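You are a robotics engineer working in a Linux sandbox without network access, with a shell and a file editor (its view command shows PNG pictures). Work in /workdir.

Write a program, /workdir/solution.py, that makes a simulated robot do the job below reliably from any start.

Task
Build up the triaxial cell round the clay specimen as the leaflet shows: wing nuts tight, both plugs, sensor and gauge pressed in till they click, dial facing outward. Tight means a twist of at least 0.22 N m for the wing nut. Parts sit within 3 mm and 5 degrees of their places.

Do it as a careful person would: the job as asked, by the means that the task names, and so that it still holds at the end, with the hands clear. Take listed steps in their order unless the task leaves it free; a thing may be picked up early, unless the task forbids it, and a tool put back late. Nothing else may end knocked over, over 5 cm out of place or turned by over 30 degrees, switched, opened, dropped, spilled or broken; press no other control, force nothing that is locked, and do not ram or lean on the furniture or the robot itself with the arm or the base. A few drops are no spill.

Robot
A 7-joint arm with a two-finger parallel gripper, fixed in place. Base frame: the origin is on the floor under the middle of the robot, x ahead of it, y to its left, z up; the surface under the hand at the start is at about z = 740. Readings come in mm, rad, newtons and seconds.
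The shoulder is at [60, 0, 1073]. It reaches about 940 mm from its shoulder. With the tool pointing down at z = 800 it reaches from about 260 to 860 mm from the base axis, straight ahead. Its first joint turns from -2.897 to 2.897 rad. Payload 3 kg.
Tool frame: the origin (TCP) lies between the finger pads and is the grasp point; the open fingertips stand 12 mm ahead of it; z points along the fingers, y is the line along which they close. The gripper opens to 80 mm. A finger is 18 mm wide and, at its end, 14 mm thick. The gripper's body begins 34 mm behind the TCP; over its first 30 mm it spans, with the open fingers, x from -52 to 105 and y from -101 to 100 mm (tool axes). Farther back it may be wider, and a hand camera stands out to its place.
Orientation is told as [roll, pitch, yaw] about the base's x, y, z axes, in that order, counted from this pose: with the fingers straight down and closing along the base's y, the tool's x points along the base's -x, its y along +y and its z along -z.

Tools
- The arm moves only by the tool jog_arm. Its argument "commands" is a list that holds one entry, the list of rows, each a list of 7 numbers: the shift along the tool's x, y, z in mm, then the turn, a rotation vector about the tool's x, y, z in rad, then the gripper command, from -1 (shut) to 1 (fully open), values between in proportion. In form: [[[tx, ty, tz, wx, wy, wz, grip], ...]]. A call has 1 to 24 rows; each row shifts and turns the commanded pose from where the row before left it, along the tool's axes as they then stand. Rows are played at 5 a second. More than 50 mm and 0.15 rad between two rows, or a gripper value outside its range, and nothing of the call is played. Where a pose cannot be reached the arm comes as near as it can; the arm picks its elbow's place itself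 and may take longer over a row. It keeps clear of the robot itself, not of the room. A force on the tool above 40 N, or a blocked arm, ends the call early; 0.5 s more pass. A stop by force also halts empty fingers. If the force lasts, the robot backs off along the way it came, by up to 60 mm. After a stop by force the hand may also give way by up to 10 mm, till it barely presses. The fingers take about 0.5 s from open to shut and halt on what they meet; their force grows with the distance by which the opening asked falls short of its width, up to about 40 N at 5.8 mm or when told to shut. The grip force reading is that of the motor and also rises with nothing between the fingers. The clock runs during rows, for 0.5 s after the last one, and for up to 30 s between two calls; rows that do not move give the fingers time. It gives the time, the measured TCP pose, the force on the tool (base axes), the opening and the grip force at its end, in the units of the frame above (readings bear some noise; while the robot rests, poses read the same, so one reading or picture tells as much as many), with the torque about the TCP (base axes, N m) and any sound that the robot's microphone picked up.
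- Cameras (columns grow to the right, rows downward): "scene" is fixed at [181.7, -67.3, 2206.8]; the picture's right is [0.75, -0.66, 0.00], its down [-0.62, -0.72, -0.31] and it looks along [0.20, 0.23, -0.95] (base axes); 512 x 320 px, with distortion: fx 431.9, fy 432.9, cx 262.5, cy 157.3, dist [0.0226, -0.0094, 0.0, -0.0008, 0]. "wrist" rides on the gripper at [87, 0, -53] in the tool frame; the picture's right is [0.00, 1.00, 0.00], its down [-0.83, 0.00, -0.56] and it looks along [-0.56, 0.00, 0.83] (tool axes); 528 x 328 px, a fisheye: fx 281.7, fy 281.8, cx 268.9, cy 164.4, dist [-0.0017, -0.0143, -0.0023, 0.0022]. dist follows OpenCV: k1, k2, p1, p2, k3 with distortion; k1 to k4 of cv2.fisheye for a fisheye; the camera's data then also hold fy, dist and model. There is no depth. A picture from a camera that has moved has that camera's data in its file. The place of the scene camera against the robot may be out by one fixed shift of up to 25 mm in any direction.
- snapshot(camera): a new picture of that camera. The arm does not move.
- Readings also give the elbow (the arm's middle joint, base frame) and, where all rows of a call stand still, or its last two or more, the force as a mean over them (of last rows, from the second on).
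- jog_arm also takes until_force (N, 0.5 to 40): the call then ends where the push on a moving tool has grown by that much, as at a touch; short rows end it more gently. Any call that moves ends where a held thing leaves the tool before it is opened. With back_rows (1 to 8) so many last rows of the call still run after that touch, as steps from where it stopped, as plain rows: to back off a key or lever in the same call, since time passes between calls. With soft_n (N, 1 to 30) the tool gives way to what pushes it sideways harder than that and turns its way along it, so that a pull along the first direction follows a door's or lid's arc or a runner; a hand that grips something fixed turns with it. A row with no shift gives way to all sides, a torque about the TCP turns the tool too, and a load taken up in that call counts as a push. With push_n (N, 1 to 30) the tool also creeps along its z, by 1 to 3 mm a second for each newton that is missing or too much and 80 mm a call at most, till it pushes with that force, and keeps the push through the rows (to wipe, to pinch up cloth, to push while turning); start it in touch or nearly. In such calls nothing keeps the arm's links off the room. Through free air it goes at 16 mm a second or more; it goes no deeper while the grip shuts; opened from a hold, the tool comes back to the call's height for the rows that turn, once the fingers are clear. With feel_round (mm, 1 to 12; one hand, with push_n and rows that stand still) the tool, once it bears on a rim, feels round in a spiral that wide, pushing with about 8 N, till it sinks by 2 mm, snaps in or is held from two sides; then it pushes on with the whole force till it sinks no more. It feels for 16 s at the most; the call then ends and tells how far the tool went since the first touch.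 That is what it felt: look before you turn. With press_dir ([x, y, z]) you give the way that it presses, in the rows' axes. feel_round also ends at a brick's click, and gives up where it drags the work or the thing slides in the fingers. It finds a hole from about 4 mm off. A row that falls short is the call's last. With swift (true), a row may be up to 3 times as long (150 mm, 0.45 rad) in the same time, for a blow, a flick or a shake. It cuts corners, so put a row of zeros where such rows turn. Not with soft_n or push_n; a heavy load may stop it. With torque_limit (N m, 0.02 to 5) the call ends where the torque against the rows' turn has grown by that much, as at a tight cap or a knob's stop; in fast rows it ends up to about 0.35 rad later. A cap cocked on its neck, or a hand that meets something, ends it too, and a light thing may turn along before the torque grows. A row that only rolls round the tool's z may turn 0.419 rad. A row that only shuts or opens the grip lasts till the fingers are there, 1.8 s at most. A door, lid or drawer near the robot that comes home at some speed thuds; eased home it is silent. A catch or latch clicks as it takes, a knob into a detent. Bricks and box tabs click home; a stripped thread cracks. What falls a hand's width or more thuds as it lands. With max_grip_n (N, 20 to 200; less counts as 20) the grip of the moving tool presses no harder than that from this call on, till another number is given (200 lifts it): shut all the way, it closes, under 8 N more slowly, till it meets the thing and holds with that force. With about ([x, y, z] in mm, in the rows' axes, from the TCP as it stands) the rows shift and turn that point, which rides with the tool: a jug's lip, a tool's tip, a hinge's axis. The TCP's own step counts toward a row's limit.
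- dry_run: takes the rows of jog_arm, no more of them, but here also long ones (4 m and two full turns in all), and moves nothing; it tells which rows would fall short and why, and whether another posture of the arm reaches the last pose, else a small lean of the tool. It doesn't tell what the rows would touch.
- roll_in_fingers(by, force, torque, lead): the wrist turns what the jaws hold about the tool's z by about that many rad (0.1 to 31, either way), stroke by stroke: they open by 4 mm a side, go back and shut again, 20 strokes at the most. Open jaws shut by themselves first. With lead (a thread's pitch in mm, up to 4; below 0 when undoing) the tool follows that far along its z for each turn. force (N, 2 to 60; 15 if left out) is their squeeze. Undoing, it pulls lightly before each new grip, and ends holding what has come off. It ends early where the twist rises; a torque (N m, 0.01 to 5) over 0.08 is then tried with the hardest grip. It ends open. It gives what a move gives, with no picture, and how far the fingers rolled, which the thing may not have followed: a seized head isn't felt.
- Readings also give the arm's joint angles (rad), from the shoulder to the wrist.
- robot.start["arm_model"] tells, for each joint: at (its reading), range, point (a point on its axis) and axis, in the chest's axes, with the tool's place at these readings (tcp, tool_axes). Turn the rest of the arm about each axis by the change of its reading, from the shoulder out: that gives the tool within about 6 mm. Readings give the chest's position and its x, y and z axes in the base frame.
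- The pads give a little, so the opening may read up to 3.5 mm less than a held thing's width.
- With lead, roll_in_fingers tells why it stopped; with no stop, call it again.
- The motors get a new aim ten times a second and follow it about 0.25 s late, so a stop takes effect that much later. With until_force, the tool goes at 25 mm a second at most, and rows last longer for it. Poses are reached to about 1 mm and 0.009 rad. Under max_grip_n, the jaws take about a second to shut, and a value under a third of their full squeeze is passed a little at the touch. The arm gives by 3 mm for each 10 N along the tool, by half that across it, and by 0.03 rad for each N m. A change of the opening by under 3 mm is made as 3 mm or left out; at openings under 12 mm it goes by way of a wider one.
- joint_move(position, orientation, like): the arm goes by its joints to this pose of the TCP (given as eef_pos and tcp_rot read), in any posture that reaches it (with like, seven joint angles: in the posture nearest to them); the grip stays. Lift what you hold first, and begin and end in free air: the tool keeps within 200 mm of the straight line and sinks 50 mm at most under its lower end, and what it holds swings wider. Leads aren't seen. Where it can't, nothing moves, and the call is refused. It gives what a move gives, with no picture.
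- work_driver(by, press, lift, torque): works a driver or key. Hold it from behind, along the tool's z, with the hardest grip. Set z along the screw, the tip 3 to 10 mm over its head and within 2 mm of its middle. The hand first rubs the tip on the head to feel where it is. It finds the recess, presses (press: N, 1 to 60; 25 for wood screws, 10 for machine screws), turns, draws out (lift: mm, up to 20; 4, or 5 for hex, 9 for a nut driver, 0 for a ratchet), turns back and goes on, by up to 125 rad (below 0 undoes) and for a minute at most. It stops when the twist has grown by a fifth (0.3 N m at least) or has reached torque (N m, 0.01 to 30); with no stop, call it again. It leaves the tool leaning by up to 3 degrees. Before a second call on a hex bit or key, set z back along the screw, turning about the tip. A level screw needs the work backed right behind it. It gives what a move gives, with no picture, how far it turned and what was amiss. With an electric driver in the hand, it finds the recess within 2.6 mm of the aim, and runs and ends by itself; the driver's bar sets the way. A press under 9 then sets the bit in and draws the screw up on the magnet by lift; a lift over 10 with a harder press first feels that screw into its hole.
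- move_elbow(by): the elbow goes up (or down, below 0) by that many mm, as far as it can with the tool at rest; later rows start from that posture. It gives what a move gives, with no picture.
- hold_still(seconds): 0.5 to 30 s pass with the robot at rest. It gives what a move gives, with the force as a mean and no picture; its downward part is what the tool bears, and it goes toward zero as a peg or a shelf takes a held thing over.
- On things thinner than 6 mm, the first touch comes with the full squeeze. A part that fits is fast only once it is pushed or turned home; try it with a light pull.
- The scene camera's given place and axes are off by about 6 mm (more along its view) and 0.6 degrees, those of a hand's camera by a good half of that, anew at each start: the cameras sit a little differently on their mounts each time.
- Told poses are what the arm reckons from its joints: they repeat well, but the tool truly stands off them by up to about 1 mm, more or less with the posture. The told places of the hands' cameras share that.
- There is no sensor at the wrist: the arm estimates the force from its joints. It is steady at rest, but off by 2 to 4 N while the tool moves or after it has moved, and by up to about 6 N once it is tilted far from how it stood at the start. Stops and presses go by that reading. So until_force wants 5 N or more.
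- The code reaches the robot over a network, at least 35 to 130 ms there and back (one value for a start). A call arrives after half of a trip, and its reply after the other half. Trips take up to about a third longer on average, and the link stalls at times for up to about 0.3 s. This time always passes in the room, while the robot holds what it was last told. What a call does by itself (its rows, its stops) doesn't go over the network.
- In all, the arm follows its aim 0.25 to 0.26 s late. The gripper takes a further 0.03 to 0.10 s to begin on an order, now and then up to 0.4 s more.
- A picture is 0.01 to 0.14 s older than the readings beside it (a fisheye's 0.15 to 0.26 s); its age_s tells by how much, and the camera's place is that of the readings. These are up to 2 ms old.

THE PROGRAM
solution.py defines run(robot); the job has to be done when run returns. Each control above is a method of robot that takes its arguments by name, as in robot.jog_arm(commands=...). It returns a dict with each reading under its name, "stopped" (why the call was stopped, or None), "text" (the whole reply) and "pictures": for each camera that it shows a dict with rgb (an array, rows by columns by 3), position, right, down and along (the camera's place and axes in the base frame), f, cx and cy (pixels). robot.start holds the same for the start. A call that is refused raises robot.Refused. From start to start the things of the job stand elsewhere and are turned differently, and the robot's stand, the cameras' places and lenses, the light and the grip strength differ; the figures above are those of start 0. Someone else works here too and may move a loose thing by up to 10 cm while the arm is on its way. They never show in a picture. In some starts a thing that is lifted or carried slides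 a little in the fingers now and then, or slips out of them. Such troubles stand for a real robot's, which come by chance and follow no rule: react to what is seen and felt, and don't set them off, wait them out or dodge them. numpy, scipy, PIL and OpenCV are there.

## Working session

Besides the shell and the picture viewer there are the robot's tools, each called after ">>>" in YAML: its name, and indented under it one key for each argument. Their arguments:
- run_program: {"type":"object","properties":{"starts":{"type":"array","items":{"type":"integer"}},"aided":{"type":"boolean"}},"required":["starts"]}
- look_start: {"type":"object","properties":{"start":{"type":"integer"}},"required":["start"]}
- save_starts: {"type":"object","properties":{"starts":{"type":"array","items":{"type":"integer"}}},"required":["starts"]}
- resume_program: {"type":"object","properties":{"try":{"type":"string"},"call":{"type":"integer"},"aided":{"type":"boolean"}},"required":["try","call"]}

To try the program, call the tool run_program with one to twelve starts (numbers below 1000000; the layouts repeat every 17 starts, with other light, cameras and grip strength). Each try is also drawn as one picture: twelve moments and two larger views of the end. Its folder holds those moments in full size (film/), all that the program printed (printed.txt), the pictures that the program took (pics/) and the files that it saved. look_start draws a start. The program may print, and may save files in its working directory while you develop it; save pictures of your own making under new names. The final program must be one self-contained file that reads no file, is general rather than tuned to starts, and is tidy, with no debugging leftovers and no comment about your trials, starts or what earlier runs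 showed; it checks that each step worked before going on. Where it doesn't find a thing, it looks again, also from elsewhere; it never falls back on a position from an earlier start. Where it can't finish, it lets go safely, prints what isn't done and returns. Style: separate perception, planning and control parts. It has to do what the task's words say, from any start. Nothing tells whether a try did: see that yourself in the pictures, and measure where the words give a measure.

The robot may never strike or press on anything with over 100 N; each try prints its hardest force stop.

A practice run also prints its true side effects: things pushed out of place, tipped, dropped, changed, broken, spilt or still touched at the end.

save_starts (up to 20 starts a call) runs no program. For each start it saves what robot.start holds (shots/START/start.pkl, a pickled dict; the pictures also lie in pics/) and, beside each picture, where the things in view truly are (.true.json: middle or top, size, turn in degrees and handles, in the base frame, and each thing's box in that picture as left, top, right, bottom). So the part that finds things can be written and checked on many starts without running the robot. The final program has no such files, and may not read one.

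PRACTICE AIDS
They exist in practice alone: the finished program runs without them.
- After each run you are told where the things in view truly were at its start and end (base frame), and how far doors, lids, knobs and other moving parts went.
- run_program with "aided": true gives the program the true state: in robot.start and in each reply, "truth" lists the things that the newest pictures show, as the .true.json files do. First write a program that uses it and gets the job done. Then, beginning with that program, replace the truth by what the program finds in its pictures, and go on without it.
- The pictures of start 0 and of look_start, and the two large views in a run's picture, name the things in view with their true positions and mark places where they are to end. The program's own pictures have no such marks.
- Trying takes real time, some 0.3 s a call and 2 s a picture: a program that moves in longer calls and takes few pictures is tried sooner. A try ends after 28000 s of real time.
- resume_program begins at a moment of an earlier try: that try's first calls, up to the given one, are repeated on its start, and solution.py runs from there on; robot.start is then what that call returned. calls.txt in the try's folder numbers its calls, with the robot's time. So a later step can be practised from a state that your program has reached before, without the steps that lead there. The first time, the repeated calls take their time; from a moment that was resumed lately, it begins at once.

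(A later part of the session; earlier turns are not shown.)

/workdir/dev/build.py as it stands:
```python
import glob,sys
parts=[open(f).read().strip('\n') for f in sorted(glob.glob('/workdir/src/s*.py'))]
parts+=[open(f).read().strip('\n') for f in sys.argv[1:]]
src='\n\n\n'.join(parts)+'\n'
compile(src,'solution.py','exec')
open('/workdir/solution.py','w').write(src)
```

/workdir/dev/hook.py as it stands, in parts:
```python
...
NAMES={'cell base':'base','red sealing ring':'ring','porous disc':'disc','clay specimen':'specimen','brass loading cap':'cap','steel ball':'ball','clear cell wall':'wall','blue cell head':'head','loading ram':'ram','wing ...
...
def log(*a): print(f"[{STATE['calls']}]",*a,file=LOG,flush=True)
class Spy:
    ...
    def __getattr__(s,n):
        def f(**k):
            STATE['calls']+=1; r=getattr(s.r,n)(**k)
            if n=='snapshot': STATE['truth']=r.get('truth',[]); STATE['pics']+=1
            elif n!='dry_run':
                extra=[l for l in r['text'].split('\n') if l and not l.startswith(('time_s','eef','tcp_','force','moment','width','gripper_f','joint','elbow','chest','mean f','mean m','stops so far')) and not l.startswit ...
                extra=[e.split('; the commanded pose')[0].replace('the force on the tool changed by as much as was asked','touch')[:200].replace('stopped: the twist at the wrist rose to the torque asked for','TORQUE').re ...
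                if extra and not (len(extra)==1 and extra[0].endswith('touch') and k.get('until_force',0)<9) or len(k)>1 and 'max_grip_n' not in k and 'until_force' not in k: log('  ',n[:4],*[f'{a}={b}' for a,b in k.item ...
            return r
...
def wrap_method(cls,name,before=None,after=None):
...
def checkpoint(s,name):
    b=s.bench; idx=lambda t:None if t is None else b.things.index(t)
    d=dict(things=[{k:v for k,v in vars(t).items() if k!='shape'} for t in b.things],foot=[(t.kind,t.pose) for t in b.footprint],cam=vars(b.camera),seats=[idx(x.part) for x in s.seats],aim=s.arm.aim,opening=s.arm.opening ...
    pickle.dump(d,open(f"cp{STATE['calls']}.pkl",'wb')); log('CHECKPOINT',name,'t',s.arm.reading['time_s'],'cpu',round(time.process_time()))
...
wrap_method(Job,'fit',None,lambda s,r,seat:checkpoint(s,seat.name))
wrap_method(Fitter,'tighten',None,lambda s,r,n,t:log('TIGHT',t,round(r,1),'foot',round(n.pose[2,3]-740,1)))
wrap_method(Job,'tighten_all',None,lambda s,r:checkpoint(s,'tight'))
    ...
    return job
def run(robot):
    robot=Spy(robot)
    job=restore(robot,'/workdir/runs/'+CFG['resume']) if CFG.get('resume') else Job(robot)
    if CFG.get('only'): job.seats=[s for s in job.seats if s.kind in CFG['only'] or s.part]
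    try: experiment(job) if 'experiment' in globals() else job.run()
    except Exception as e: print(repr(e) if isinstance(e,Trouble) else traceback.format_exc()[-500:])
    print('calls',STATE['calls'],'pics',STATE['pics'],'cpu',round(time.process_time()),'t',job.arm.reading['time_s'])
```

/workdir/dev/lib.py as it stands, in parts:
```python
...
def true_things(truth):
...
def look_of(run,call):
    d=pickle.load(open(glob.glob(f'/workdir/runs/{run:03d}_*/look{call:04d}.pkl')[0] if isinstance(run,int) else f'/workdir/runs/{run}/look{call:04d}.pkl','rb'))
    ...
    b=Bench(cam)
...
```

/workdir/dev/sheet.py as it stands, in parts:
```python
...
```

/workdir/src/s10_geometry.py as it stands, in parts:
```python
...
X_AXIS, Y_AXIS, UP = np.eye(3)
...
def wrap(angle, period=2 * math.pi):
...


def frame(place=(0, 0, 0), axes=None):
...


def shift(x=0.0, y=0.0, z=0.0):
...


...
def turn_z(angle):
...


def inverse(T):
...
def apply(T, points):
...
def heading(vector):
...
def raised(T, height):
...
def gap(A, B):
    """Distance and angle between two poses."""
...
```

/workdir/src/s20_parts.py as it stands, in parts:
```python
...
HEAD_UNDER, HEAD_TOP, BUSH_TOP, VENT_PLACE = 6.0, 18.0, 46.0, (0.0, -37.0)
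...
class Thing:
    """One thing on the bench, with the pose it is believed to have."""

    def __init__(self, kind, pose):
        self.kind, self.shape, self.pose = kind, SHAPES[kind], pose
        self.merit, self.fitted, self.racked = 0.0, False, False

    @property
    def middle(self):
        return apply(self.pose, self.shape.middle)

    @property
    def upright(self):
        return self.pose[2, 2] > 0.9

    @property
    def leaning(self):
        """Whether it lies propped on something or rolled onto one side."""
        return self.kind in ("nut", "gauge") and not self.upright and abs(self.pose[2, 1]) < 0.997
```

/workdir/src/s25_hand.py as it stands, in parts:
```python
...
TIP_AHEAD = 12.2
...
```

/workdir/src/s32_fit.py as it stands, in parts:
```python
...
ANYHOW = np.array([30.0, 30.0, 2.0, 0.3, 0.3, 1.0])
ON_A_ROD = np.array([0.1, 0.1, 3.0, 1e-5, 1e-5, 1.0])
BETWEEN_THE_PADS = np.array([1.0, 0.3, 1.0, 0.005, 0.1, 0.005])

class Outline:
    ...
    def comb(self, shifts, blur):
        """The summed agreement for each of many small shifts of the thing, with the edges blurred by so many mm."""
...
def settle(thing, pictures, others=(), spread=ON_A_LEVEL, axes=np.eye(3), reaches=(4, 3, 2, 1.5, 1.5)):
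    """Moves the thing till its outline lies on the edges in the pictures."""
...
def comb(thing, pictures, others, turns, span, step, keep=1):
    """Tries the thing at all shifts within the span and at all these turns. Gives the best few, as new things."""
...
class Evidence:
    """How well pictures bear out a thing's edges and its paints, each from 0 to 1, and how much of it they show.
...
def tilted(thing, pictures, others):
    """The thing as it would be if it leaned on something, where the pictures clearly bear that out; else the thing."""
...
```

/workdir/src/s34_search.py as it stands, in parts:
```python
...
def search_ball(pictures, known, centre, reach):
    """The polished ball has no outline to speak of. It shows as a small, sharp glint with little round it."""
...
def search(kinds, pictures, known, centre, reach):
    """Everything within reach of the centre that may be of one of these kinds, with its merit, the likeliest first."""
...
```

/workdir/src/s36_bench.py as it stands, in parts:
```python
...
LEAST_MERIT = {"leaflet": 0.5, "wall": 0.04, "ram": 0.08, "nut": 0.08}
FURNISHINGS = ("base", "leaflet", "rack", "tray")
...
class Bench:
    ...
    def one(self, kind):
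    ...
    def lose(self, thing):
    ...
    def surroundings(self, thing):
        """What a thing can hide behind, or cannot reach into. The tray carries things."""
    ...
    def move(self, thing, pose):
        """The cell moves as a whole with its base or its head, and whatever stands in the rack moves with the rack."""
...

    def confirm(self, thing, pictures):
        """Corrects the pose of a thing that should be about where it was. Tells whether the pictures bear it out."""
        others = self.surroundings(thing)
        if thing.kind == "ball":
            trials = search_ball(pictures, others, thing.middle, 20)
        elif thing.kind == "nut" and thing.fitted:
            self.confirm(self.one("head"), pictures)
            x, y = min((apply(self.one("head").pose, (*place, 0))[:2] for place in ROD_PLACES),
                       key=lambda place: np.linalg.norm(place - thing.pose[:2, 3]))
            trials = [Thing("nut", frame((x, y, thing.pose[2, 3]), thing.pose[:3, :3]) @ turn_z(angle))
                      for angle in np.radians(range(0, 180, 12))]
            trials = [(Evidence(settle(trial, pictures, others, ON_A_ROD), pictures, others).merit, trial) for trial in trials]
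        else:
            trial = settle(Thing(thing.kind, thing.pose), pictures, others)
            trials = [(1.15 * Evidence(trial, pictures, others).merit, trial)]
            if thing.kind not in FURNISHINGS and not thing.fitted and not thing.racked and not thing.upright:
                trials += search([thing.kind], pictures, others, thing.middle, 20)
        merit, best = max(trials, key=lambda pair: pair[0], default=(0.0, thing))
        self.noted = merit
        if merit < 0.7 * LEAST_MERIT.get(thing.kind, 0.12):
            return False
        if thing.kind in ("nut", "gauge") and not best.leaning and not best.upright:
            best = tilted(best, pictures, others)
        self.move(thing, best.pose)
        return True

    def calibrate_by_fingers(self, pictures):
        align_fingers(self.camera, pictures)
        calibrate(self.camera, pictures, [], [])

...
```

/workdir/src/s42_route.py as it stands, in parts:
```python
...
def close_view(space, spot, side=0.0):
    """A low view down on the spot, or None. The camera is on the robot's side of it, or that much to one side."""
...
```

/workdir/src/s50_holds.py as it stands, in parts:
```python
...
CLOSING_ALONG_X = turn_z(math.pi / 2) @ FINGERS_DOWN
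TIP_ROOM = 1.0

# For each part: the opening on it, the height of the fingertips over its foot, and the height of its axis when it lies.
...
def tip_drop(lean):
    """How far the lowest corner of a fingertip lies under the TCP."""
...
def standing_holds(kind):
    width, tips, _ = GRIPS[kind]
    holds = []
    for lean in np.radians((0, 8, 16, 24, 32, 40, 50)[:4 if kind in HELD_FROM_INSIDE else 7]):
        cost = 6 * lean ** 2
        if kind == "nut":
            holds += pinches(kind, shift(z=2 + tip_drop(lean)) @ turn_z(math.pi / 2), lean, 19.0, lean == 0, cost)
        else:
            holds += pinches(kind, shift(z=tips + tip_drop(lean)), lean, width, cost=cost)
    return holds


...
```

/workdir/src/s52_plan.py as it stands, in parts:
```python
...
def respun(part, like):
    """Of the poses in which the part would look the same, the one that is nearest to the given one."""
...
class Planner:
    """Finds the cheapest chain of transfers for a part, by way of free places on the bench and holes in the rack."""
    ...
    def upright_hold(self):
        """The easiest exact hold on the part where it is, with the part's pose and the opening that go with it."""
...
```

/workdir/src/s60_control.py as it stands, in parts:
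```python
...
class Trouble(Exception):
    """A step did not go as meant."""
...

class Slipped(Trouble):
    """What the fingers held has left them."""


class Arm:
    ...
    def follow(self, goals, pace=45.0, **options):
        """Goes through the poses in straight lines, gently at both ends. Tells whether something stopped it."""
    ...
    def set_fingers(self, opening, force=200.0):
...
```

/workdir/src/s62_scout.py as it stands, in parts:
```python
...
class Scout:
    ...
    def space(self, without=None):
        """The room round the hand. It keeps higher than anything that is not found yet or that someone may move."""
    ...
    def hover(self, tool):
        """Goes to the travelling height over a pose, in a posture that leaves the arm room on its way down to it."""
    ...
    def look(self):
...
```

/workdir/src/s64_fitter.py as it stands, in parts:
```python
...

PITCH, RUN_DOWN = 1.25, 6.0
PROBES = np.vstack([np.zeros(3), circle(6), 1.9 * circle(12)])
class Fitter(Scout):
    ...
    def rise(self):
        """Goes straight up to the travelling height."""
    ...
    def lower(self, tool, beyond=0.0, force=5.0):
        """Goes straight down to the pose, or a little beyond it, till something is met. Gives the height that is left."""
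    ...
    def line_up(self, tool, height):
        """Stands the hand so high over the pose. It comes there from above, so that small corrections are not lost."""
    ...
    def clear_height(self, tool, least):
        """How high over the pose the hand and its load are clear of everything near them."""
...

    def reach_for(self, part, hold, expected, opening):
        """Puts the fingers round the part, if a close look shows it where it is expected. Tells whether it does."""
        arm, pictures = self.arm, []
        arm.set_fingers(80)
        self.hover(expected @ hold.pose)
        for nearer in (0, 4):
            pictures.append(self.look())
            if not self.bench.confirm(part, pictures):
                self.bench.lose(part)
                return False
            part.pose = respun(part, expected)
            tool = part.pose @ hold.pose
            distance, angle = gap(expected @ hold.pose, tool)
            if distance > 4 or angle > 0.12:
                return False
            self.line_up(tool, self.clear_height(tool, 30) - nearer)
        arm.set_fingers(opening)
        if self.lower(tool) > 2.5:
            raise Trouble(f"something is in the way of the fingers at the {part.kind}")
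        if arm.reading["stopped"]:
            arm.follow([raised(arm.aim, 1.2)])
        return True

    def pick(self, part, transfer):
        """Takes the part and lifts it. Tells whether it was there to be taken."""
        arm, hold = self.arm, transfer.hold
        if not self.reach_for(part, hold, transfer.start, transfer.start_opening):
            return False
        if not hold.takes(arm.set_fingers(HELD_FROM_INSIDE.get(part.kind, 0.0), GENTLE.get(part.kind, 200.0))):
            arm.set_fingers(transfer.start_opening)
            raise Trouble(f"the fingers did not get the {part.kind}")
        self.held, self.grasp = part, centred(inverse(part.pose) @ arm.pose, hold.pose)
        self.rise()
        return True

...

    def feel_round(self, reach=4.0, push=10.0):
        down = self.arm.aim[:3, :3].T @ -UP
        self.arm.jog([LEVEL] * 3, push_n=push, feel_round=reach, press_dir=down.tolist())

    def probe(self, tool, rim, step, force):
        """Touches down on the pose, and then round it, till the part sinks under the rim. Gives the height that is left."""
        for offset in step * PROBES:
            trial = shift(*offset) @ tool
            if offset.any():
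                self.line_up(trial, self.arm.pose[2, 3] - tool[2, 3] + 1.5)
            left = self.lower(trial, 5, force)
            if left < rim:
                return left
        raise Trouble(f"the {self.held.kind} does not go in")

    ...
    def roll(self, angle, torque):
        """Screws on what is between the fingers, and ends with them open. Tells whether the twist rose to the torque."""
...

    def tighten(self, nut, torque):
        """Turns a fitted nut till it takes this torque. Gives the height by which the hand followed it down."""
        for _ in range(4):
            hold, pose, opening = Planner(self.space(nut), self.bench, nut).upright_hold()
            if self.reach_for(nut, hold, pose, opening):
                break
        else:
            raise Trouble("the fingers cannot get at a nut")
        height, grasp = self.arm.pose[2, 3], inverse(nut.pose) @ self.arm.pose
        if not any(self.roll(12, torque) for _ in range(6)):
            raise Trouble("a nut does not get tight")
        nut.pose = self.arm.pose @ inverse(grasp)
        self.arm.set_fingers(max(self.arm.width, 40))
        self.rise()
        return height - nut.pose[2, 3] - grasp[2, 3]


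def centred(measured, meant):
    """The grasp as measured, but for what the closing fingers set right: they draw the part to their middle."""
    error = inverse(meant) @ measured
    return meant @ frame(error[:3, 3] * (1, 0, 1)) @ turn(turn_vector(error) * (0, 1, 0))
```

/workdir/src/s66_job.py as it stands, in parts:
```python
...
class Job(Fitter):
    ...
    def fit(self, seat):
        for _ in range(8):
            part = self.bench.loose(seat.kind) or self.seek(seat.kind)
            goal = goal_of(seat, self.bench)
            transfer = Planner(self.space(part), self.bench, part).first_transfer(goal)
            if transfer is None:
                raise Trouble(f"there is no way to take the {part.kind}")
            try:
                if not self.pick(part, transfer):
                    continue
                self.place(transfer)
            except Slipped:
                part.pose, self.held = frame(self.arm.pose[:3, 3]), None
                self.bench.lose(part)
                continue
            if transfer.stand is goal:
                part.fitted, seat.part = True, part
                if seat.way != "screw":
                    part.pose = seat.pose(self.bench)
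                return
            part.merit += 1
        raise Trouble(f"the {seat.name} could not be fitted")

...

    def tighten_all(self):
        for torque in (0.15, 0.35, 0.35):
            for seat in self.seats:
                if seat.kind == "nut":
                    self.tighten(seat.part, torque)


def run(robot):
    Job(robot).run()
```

View /workdir/dev/out.png

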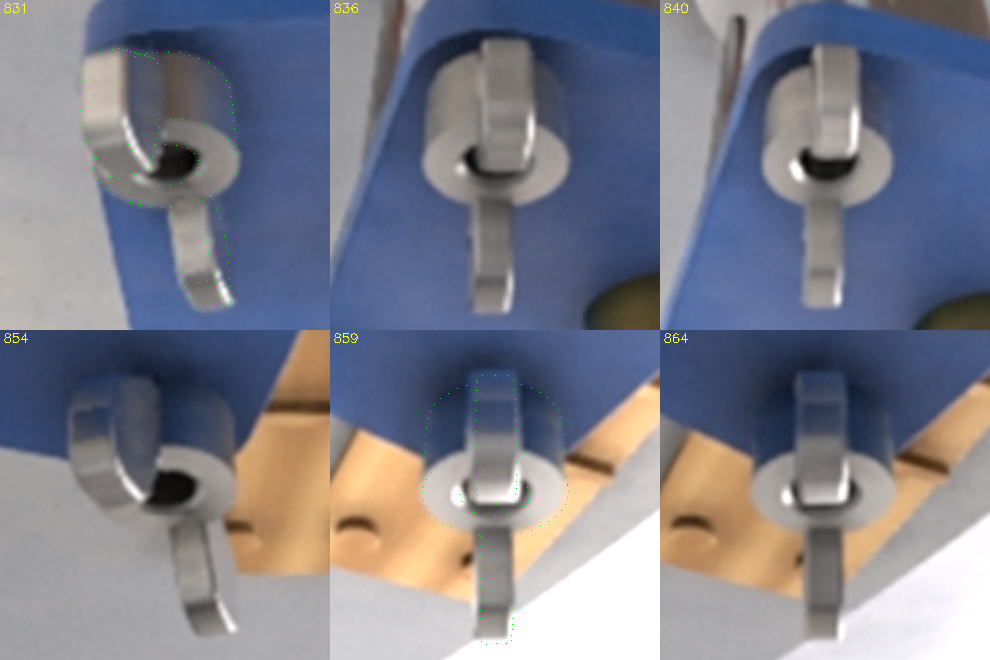

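```bash
cd /workdir && python3 - <<'E'
import re
def sub(path,old,new,count=1):
    s=open(path).read(); assert old in s,(path,old); open(path,'w').write(s.replace(old,new,count))
open('/workdir/dev/ed.py','w').write('''def sub(path,old,new):
    path=__import__('glob').glob('/workdir/src/'+path+'*')[0] if '/' not in path else path
    s=open(path).read(); assert s.count(old)==1,(path,s.count(old),old); open(path,'w').write(s.replace(old,new))
def cut(path,a,b,new=''):
    path=__import__('glob').glob('/workdir/src/'+path+'*')[0] if '/' not in path else path
    s=open(path).read(); i=s.index(a); j=s.index(b,i) if b else len(s); open(path,'w').write(s[:i]+new+s[j:])
''')
exec(open('/workdir/dev/ed.py').read())
cut('s36','    def confirm(','    def calibrate_by_fingers','''    def confirm(self, thing, pictures):
        """Corrects the pose of a thing that should be about where it was. Tells whether the pictures bear it out."""
        others = self.surroundings(thing)
        if thing.kind == "ball":
            trials = search_ball(pictures, others, thing.middle, 20)
        else:
            turns = np.radians(range(0, 180, 12)) if thing.kind == "nut" and thing.upright else [0.0]
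            trials = [Thing(thing.kind, thing.pose)] + comb(thing, pictures, others, turns, 5 if thing.fitted else 12, 1.2, 2)
            trials = [(favour * Evidence(settle(trial, pictures, others), pictures, others).merit, trial)
                      for trial, favour in zip(trials, (1.15, 1, 1))]
            if thing.kind not in FURNISHINGS and not thing.upright:
                trials += search([thing.kind], pictures, others, thing.middle, 20)
        merit, best = max(trials, key=lambda pair: pair[0], default=(0.0, thing))
        self.noted = merit
        if merit < 0.7 * LEAST_MERIT.get(thing.kind, 0.12):
            return False
        if thing.kind in ("nut", "gauge") and not best.leaning and not best.upright:
            best = tilted(best, pictures, others)
        self.move(thing, best.pose)
        return True

''')
sub('s32','ON_A_ROD = np.array([0.1, 0.1, 3.0, 1e-5, 1e-5, 1.0])\n','')
sub('s50','shift(z=2 + tip_drop(lean)) @ turn_z(math.pi / 2)','shift(z=HUB_TIPS + tip_drop(lean)) @ turn_z(math.pi / 2)')
sub('s50','TIP_ROOM = 1.0\n','TIP_ROOM, HUB_TIPS, HUB_TOP = 1.0, 4.0, 12.0\n')
cut('s64','    def reach_for(','    def pick(','''    def sight(self, part, hold, expected):
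        """Stands the hand over the part, if a close look shows it where it is expected. Tells whether it does."""
        pictures = []
        self.arm.set_fingers(80)
        self.hover(expected @ hold.pose)
        for nearer in (0, 4):
            pictures.append(self.look())
            if not self.bench.confirm(part, pictures):
                raise Missing(f"the {part.kind} is not where it was")
            part.pose = respun(part, expected)
            tool = part.pose @ hold.pose
            distance, angle = gap(expected @ hold.pose, tool)
            if distance > 4 or angle > 0.12:
                return False
            self.line_up(tool, self.clear_height(tool, 30) - nearer)
        return True

    def reach_round(self, part, hold, opening):
        self.arm.set_fingers(opening)
        if self.lower(part.pose @ hold.pose) > 2.5:
            raise Trouble(f"something is in the way of the fingers at the {part.kind}")
        if self.arm.reading["stopped"]:
            self.arm.follow([raised(self.arm.aim, 1.2)])

    def feel_height(self, point):
        """Touches down on a point with shut fingers. Gives how much higher than thought it is."""
        tool = frame(point + TIP_AHEAD * UP, close_view(self.space(), point)[:3, :3])
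        self.hover(tool)
        self.arm.set_fingers(0)
        self.line_up(tool, 18)
        height = self.lower(tool, 6)
        self.rise()
        return height

''')
sub('s64','''        if not self.reach_for(part, hold, transfer.start, transfer.start_opening):
            return False
''','''        if not self.sight(part, hold, transfer.start):
            return False
        self.reach_round(part, hold, transfer.start_opening)
''')
cut('s64','    def feel_round(','    def probe(')
cut('s64','    def tighten(','def centred','''    def sight_nut(self, nut):
        """Stands the hand over a fitted nut. Gives the hold on its hub and the opening for it."""
        for _ in range(4):
            hold, pose, opening = Planner(self.space(nut), self.bench, nut).upright_hold()
            if self.sight(nut, hold, pose):
                return hold, opening
        raise Trouble("the fingers cannot get at a nut")

    def feel_nut(self, nut):
        """Corrects the height of a fitted nut, by touching its hub on both sides of the wings."""
        hold, _ = self.sight_nut(nut)
        self.arm.set_fingers(12)
        nut.pose = raised(nut.pose, self.lower(raised(nut.pose @ hold.pose, HUB_TOP - HUB_TIPS), 8))
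        self.rise()

    def turn_nut(self, nut, angle, torque):
        """Screws a fitted nut on by this angle, or till it takes this torque. Tells whether it does."""
        self.reach_round(nut, *self.sight_nut(nut))
        grasp, tight = inverse(nut.pose) @ self.arm.pose, self.roll(angle, torque)
        nut.pose = self.arm.pose @ inverse(grasp)
        self.arm.set_fingers(max(self.arm.width, 40))
        self.rise()
        return tight


''')
sub('s60','class Slipped','class Missing(Trouble):\n    """A thing is not where it was thought to be."""\n\n\nclass Slipped')
sub('s64','PITCH, RUN_DOWN = 1.25, 6.0','PITCH, RUN_DOWN = 1.25, 5.5')
cut('s66','    def tighten_all','def run(robot)','''    def tighten_all(self):
        head, nuts = self.bench.one("head"), [seat.part for seat in self.seats if seat.kind == "nut"]
        top = head.pose[2, 3] + HEAD_TOP + self.feel_height(apply(head.pose, (0, 0, BUSH_TOP)))
        for nut in nuts:
            for _ in range(4):
                self.feel_nut(nut)
                play = nut.pose[2, 3] - top
                log("play", round(play, 1))
                if play < 1.6:
                    break
                self.turn_nut(nut, min(17.0, 2 * math.pi * (play - 0.9) / PITCH), 0.12)
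        checkpoint(self, "level")
        for _ in range(3):
            for nut in nuts:
                if not any(self.turn_nut(nut, 17, 0.35) for _ in range(3)):
                    raise Trouble("a nut does not get tight")


''')
sub('s66','''            except Slipped:
''','''            except Missing:
                self.bench.lose(part)
                continue
            except Slipped:
''')
sub('/workdir/dev/hook.py',"wrap_method(Fitter,'tighten',None,lambda s,r,n,t:log('TIGHT',t,round(r,1),'foot',round(n.pose[2,3]-740,1)))","wrap_method(Fitter,'turn_nut',None,lambda s,r,n,a,t:log('TURNED',round(a,1),t,r,'foot',round(n.pose[2,3]-740,1)))")
s=open('/workdir/dev/hook.py').read()
s=s.replace("'mean m','stops so far')) and not l.startswith('stops so')]","'mean m')) and 'stops so far' not in l]").replace("'mean m','stops so far'))]","'mean m')) and 'stops so far' not in l]")
open('/workdir/dev/hook.py','w').write(s)
E
grep -n "stops so" dev/hook.py | cut -c1-260; echo '{"resume":"033_start64/cp826.pkl","save":true}' > dev/cfg.json; python3 dev/build.py dev/hook.py; cat > dev/n2.py <<'E'
exec(open('/workdir/dev/lib.py').read())
for c in (831,836,840,854,859,864):
    b,p=look_of(33,c); h=b.one('head')
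    tr=min([x for x in p.truth if NAMES.get(x['name'])=='nut'],key=lambda x:np.linalg.norm(x['centre'][:2]-p.tool[:2,3]))
    T=true_things([tr])[0]
    b.things=[t for t in b.things if t.kind!='nut']
    for dz in (0,2,-2):
        n=Thing('nut',shift(2,-1,dz)@T.pose@turn_z(1)); n.fitted=True; b.things.append(n); t=time.time()
        r=b.confirm(n,[p]); print(c,dz,r,'%.2f'%b.noted,inverse(p.tool)[:3,:3]@(n.middle-T.middle),'%.1f'%math.degrees(wrap(heading(n.pose[:3,0])-heading(T.pose[:3,0]),math.pi)),end=' | '); b.things.pop()
    print('%.2f'%(time.time()-t))
E
python3 dev/n2.py
```

```text
15:                extra=[l for l in r['text'].split('\n') if l and not l.startswith(('time_s','eef','tcp_','force','moment','width','gripper_f','joint','elbow','chest','mean f','mean m')) and 'stops so far' not in l]
831 0 True 0.27 [ 0.06  0.15 -0.  ] -2.7 | 831 2 True 0.24 [ 2.23 -0.1  -2.  ] -2.9 | 831 -2 True 0.26 [-1.76 -0.06  2.  ] -2.8 | 0.14
836 0 True 0.26 [ 0.04  0.16 -0.  ] -1.0 | 836 2 True 0.25 [ 2.45  0.17 -1.99] -0.5 | 836 -2 True 0.31 [-1.49  0.03  1.99] 0.2 | 0.15
840 0 True 0.30 [-0.09  0.27 -0.  ] -1.7 | 840 2 True 0.26 [ 2.04  0.2  -1.99] -1.5 | 840 -2 True 0.29 [-1.31  0.23  1.99] -2.0 | 0.13
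854 0 True 0.20 [ 0.8  -0.15  0.01] -1.8 | 854 2 True 0.17 [ 3.02  0.39 -1.98] -2.2 | 854 -2 True 0.20 [-1.35  0.02  1.99] -2.2 | 0.14
859 0 True 0.11 [ 0.29 -0.09  0.  ] -1.6 | 859 2 True 0.10 [ 2.79 -0.14 -1.99] -1.4 | 859 -2 False 0.05 [2.14 0.62 2.01] 57.3 | 0.12
864 0 True 0.16 [ 0.41 -0.25  0.  ] -1.5 | 864 2 True 0.16 [ 2.72 -0.26 -1.99] -1.3 | 864 -2 True 0.13 [-1.64 -0.13  2.  ] -1.6 | 0.07
```

```bash
cd /workdir && cat > dev/n3.py <<'E'
exec(open('/workdir/dev/lib.py').read())
rng=np.random.default_rng(0)
for c in (831,836,840,854,859,864):
    b,p=look_of(33,c); h=b.one('head')
    tr=min([x for x in p.truth if NAMES.get(x['name'])=='nut'],key=lambda x:np.linalg.norm(x['centre'][:2]-p.tool[:2,3]))
    T=true_things([tr])[0]
    b.things=[t for t in b.things if t.kind!='nut']
    out=[]
    for k in range(16):
        n=Thing('nut',shift(*rng.uniform(-2,2,2),rng.uniform(-3,3))@T.pose@turn_z(rng.uniform(0,3))); n.fitted=True; b.things.append(n)
        r=b.confirm(n,[p]); out.append('%.2f/%d'%(b.noted,math.degrees(wrap(heading(n.pose[:3,0])-heading(T.pose[:3,0]),math.pi)))); b.things.pop()
    e=Evidence(T,[p],b.things); print(c,'%.2f %.2f %.2f'%(e.edges,e.paint,e.seen),*out)
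E
python3 dev/n3.py
```

```text
831 0.48 0.78 1.00 0.17/2 0.10/-42 0.27/0 0.21/-4 0.24/1 0.29/0 0.26/0 0.23/-3 0.15/-4 0.27/0 0.27/-2 0.26/-1 0.12/-5 0.24/1 0.26/-2 0.17/2
836 0.47 0.90 1.00 0.12/-3 0.20/3 0.31/0 0.12/-4 0.19/3 0.21/2 0.25/0 0.14/-2 0.25/0 0.21/2 0.19/3 0.23/3 0.18/3 0.25/0 0.27/0 0.21/2
840 0.42 0.89 1.00 0.29/-1 0.30/-1 0.21/2 0.21/2 0.26/-1 0.22/1 0.29/0 0.26/-1 0.29/0 0.21/3 0.23/2 0.26/-1 0.25/-1 0.29/-2 0.26/1 0.29/-1
854 0.40 0.57 1.00 0.11/1 0.04/-78 0.19/0 0.19/-1 0.14/-4 0.15/-3 0.19/0 0.14/0 0.13/1 0.17/-3 0.12/2 0.19/0 0.19/-1 0.19/0 0.19/-2 0.19/0
859 0.35 0.54 1.00 0.06/-7 0.11/1 0.05/19 0.14/0 0.13/0 0.10/-1 0.10/-1 0.14/0 0.14/0 0.07/-7 0.17/0 0.11/1 0.04/-40 0.04/67 0.18/0 0.06/-8
864 0.42 0.53 1.00 0.07/-7 0.13/-1 0.16/0 0.12/-1 0.14/-1 0.13/1 0.13/2 0.11/1 0.06/-3 0.05/41 0.05/44 0.16/-1 0.16/-1 0.06/-6 0.14/1 0.11/1
```

```bash
cd /workdir && python3 - <<'E'
exec(open('/workdir/dev/ed.py').read())
sub('s36','''            trials = [Thing(thing.kind, thing.pose)] + comb(thing, pictures, others, turns, 5 if thing.fitted else 12, 1.2, 2)
''','''            trials = [Thing(thing.kind, thing.pose)]
            for height in {-thing.vague, 0.0, thing.vague}:
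                trials += comb(Thing(thing.kind, raised(thing.pose, height)), pictures, others, turns, 6 if thing.fitted else 12, 1.2, 2)
''')
sub('s36','zip(trials, (1.15, 1, 1))','zip(trials, [1.15] + [1] * 6)')
sub('s20','self.merit, self.fitted, self.racked = 0.0, False, False','self.merit, self.vague, self.fitted, self.racked = 0.0, 0.0, False, False')
sub('s20','''with the pose it is believed to have."""''','''with the pose it is believed to have, and how vague the height in it is."""''')
sub('s64','''        hold, _ = self.sight_nut(nut)
        self.arm.set_fingers(12)
''','''        nut.vague = 1.5
        hold, _ = self.sight_nut(nut)
        self.arm.set_fingers(12)
        nut.vague = 0.0
''')
E
sed -i 's/n.fitted=True;/n.fitted=True; n.vague=1.5;/' dev/n3.py; python3 dev/n3.py; python3 dev/build.py dev/hook.py
```

```text
831 0.48 0.78 1.00 0.23/1 0.13/-5 0.28/0 0.22/-3 0.26/0 0.29/0 0.29/0 0.23/-3 0.15/-4 0.29/0 0.27/-2 0.28/-1 0.12/-5 0.29/0 0.27/-2 0.24/1
836 0.47 0.90 1.00 0.15/-2 0.24/2 0.31/0 0.25/-1 0.22/2 0.21/2 0.26/0 0.26/0 0.26/-1 0.23/2 0.19/3 0.23/3 0.19/2 0.26/-1 0.29/0 0.23/2
840 0.42 0.89 1.00 0.30/-1 0.30/-1 0.21/2 0.25/1 0.30/-1 0.24/2 0.29/0 0.28/-1 0.30/0 0.21/3 0.26/1 0.28/-1 0.28/-1 0.30/-1 0.29/0 0.30/-1
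854 0.40 0.57 1.00 0.19/0 0.08/2 0.20/-2 0.19/-1 0.20/-2 0.20/-2 0.19/0 0.16/-1 0.18/0 0.20/-3 0.12/2 0.19/0 0.19/0 0.19/-1 0.19/-2 0.19/0
859 0.35 0.54 1.00 0.07/-7 0.11/1 0.09/-1 0.14/0 0.18/0 0.11/-1 0.10/0 0.14/0 0.18/0 0.07/-7 0.17/0 0.11/1 0.09/-1 0.07/-3 0.18/0 0.07/-7
864 0.42 0.53 1.00 0.13/1 0.13/-1 0.17/-1 0.15/-1 0.16/-1 0.13/1 0.14/1 0.13/1 0.13/-2 0.07/-7 0.13/-1 0.16/-1 0.16/-1 0.08/-7 0.14/1 0.09/1
```

>>> resume_program:
  try: "033_start64"
  call: 826
  aided: true

```text
start 64: the program ran to its end; ended at 1189 s after 3 calls; force stops 3, the hardest at 40 N; side effects: none; picture: runs/034_start64/film.png
truly, at the start (base frame, mm): cell base middle [397.0, 402.0, 837.0], turned -46.0 degrees; red sealing ring middle [159.0, 434.0, 759.0], turned -36.0 degrees; porous disc middle [33.0, 480.0, 760.0], turned -36.0 degrees; clay specimen middle [645.0, 231.0, 778.0], turned -134.0 degrees; porous disc middle [74.0, 538.0, 760.0], turned -36.0 degrees; brass loading cap middle [215.0, 289.0, 750.0], turned -118.0 degrees; steel ball middle [327.0, 153.0, 747.0], turned 178.0 degrees; clear cell wall middle [272.0, 554.0, 812.0], turned -87.0 degrees; blue cell head middle [175.0, 784.0, 763.0], turned -82.0 degrees; loading ram middle [486.0, 299.0, 778.0], turned -24.0 degrees; wing nut middle [609.0, 279.0, 749.0], turned -92.0 degrees; wing nut middle [453.0, 90.0, 749.0], turned -3.0 degrees; wing nut middle [527.0, 107.0, 749.0], turned -14.0 degrees; wing nut middle [609.0, -49.0, 749.0], turned -88.0 degrees; yellow vent plug middle [361.0, 119.0, 748.0], turned -42.0 degrees; blue pressure sensor middle [563.0, 36.0, 751.0], turned 164.0 degrees
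truly, at the end (base frame, mm): cell base middle [466.0, 493.0, 837.0], turned -6.0 degrees; red sealing ring middle [469.0, 519.0, 764.0], turned 33.0 degrees; clay specimen middle [469.0, 521.0, 835.0], turned -36.0 degrees; clear cell wall middle [469.0, 519.0, 839.0], turned -75.0 degrees; blue cell head middle [469.0, 519.0, 929.0], turned -6.0 degrees; loading ram middle [462.0, 290.0, 749.0], turned -53.0 degrees; wing nut middle [528.0, 566.0, 938.0], turned -171.0 degrees; wing nut middle [456.0, 96.0, 752.0], turned 38.0 degrees; wing nut middle [521.0, 124.0, 752.0], turned -6.0 degrees; wing nut middle [611.0, -123.0, 749.0], turned 40.0 degrees; yellow vent plug middle [361.0, 119.0, 748.0], turned -42.0 degrees; blue pressure sensor middle [563.0, 36.0, 751.0], turned 164.0 degrees; pressure gauge middle [725.0, 66.0, 751.0], turned 5.0 degrees; red blanking plug middle [467.0, 190.0, 750.0], turned 151.0 degrees; ball holder middle [493.0, 146.0, 748.0], turned -45.0 degrees; drilled parts block middle [581.0, 185.0, 752.0], turned -46.0 degrees
trouble: tighten_all the arm cannot rise
Trouble('the arm cannot rise')
calls 829 pics 0 cpu 2 t 1188.7
```

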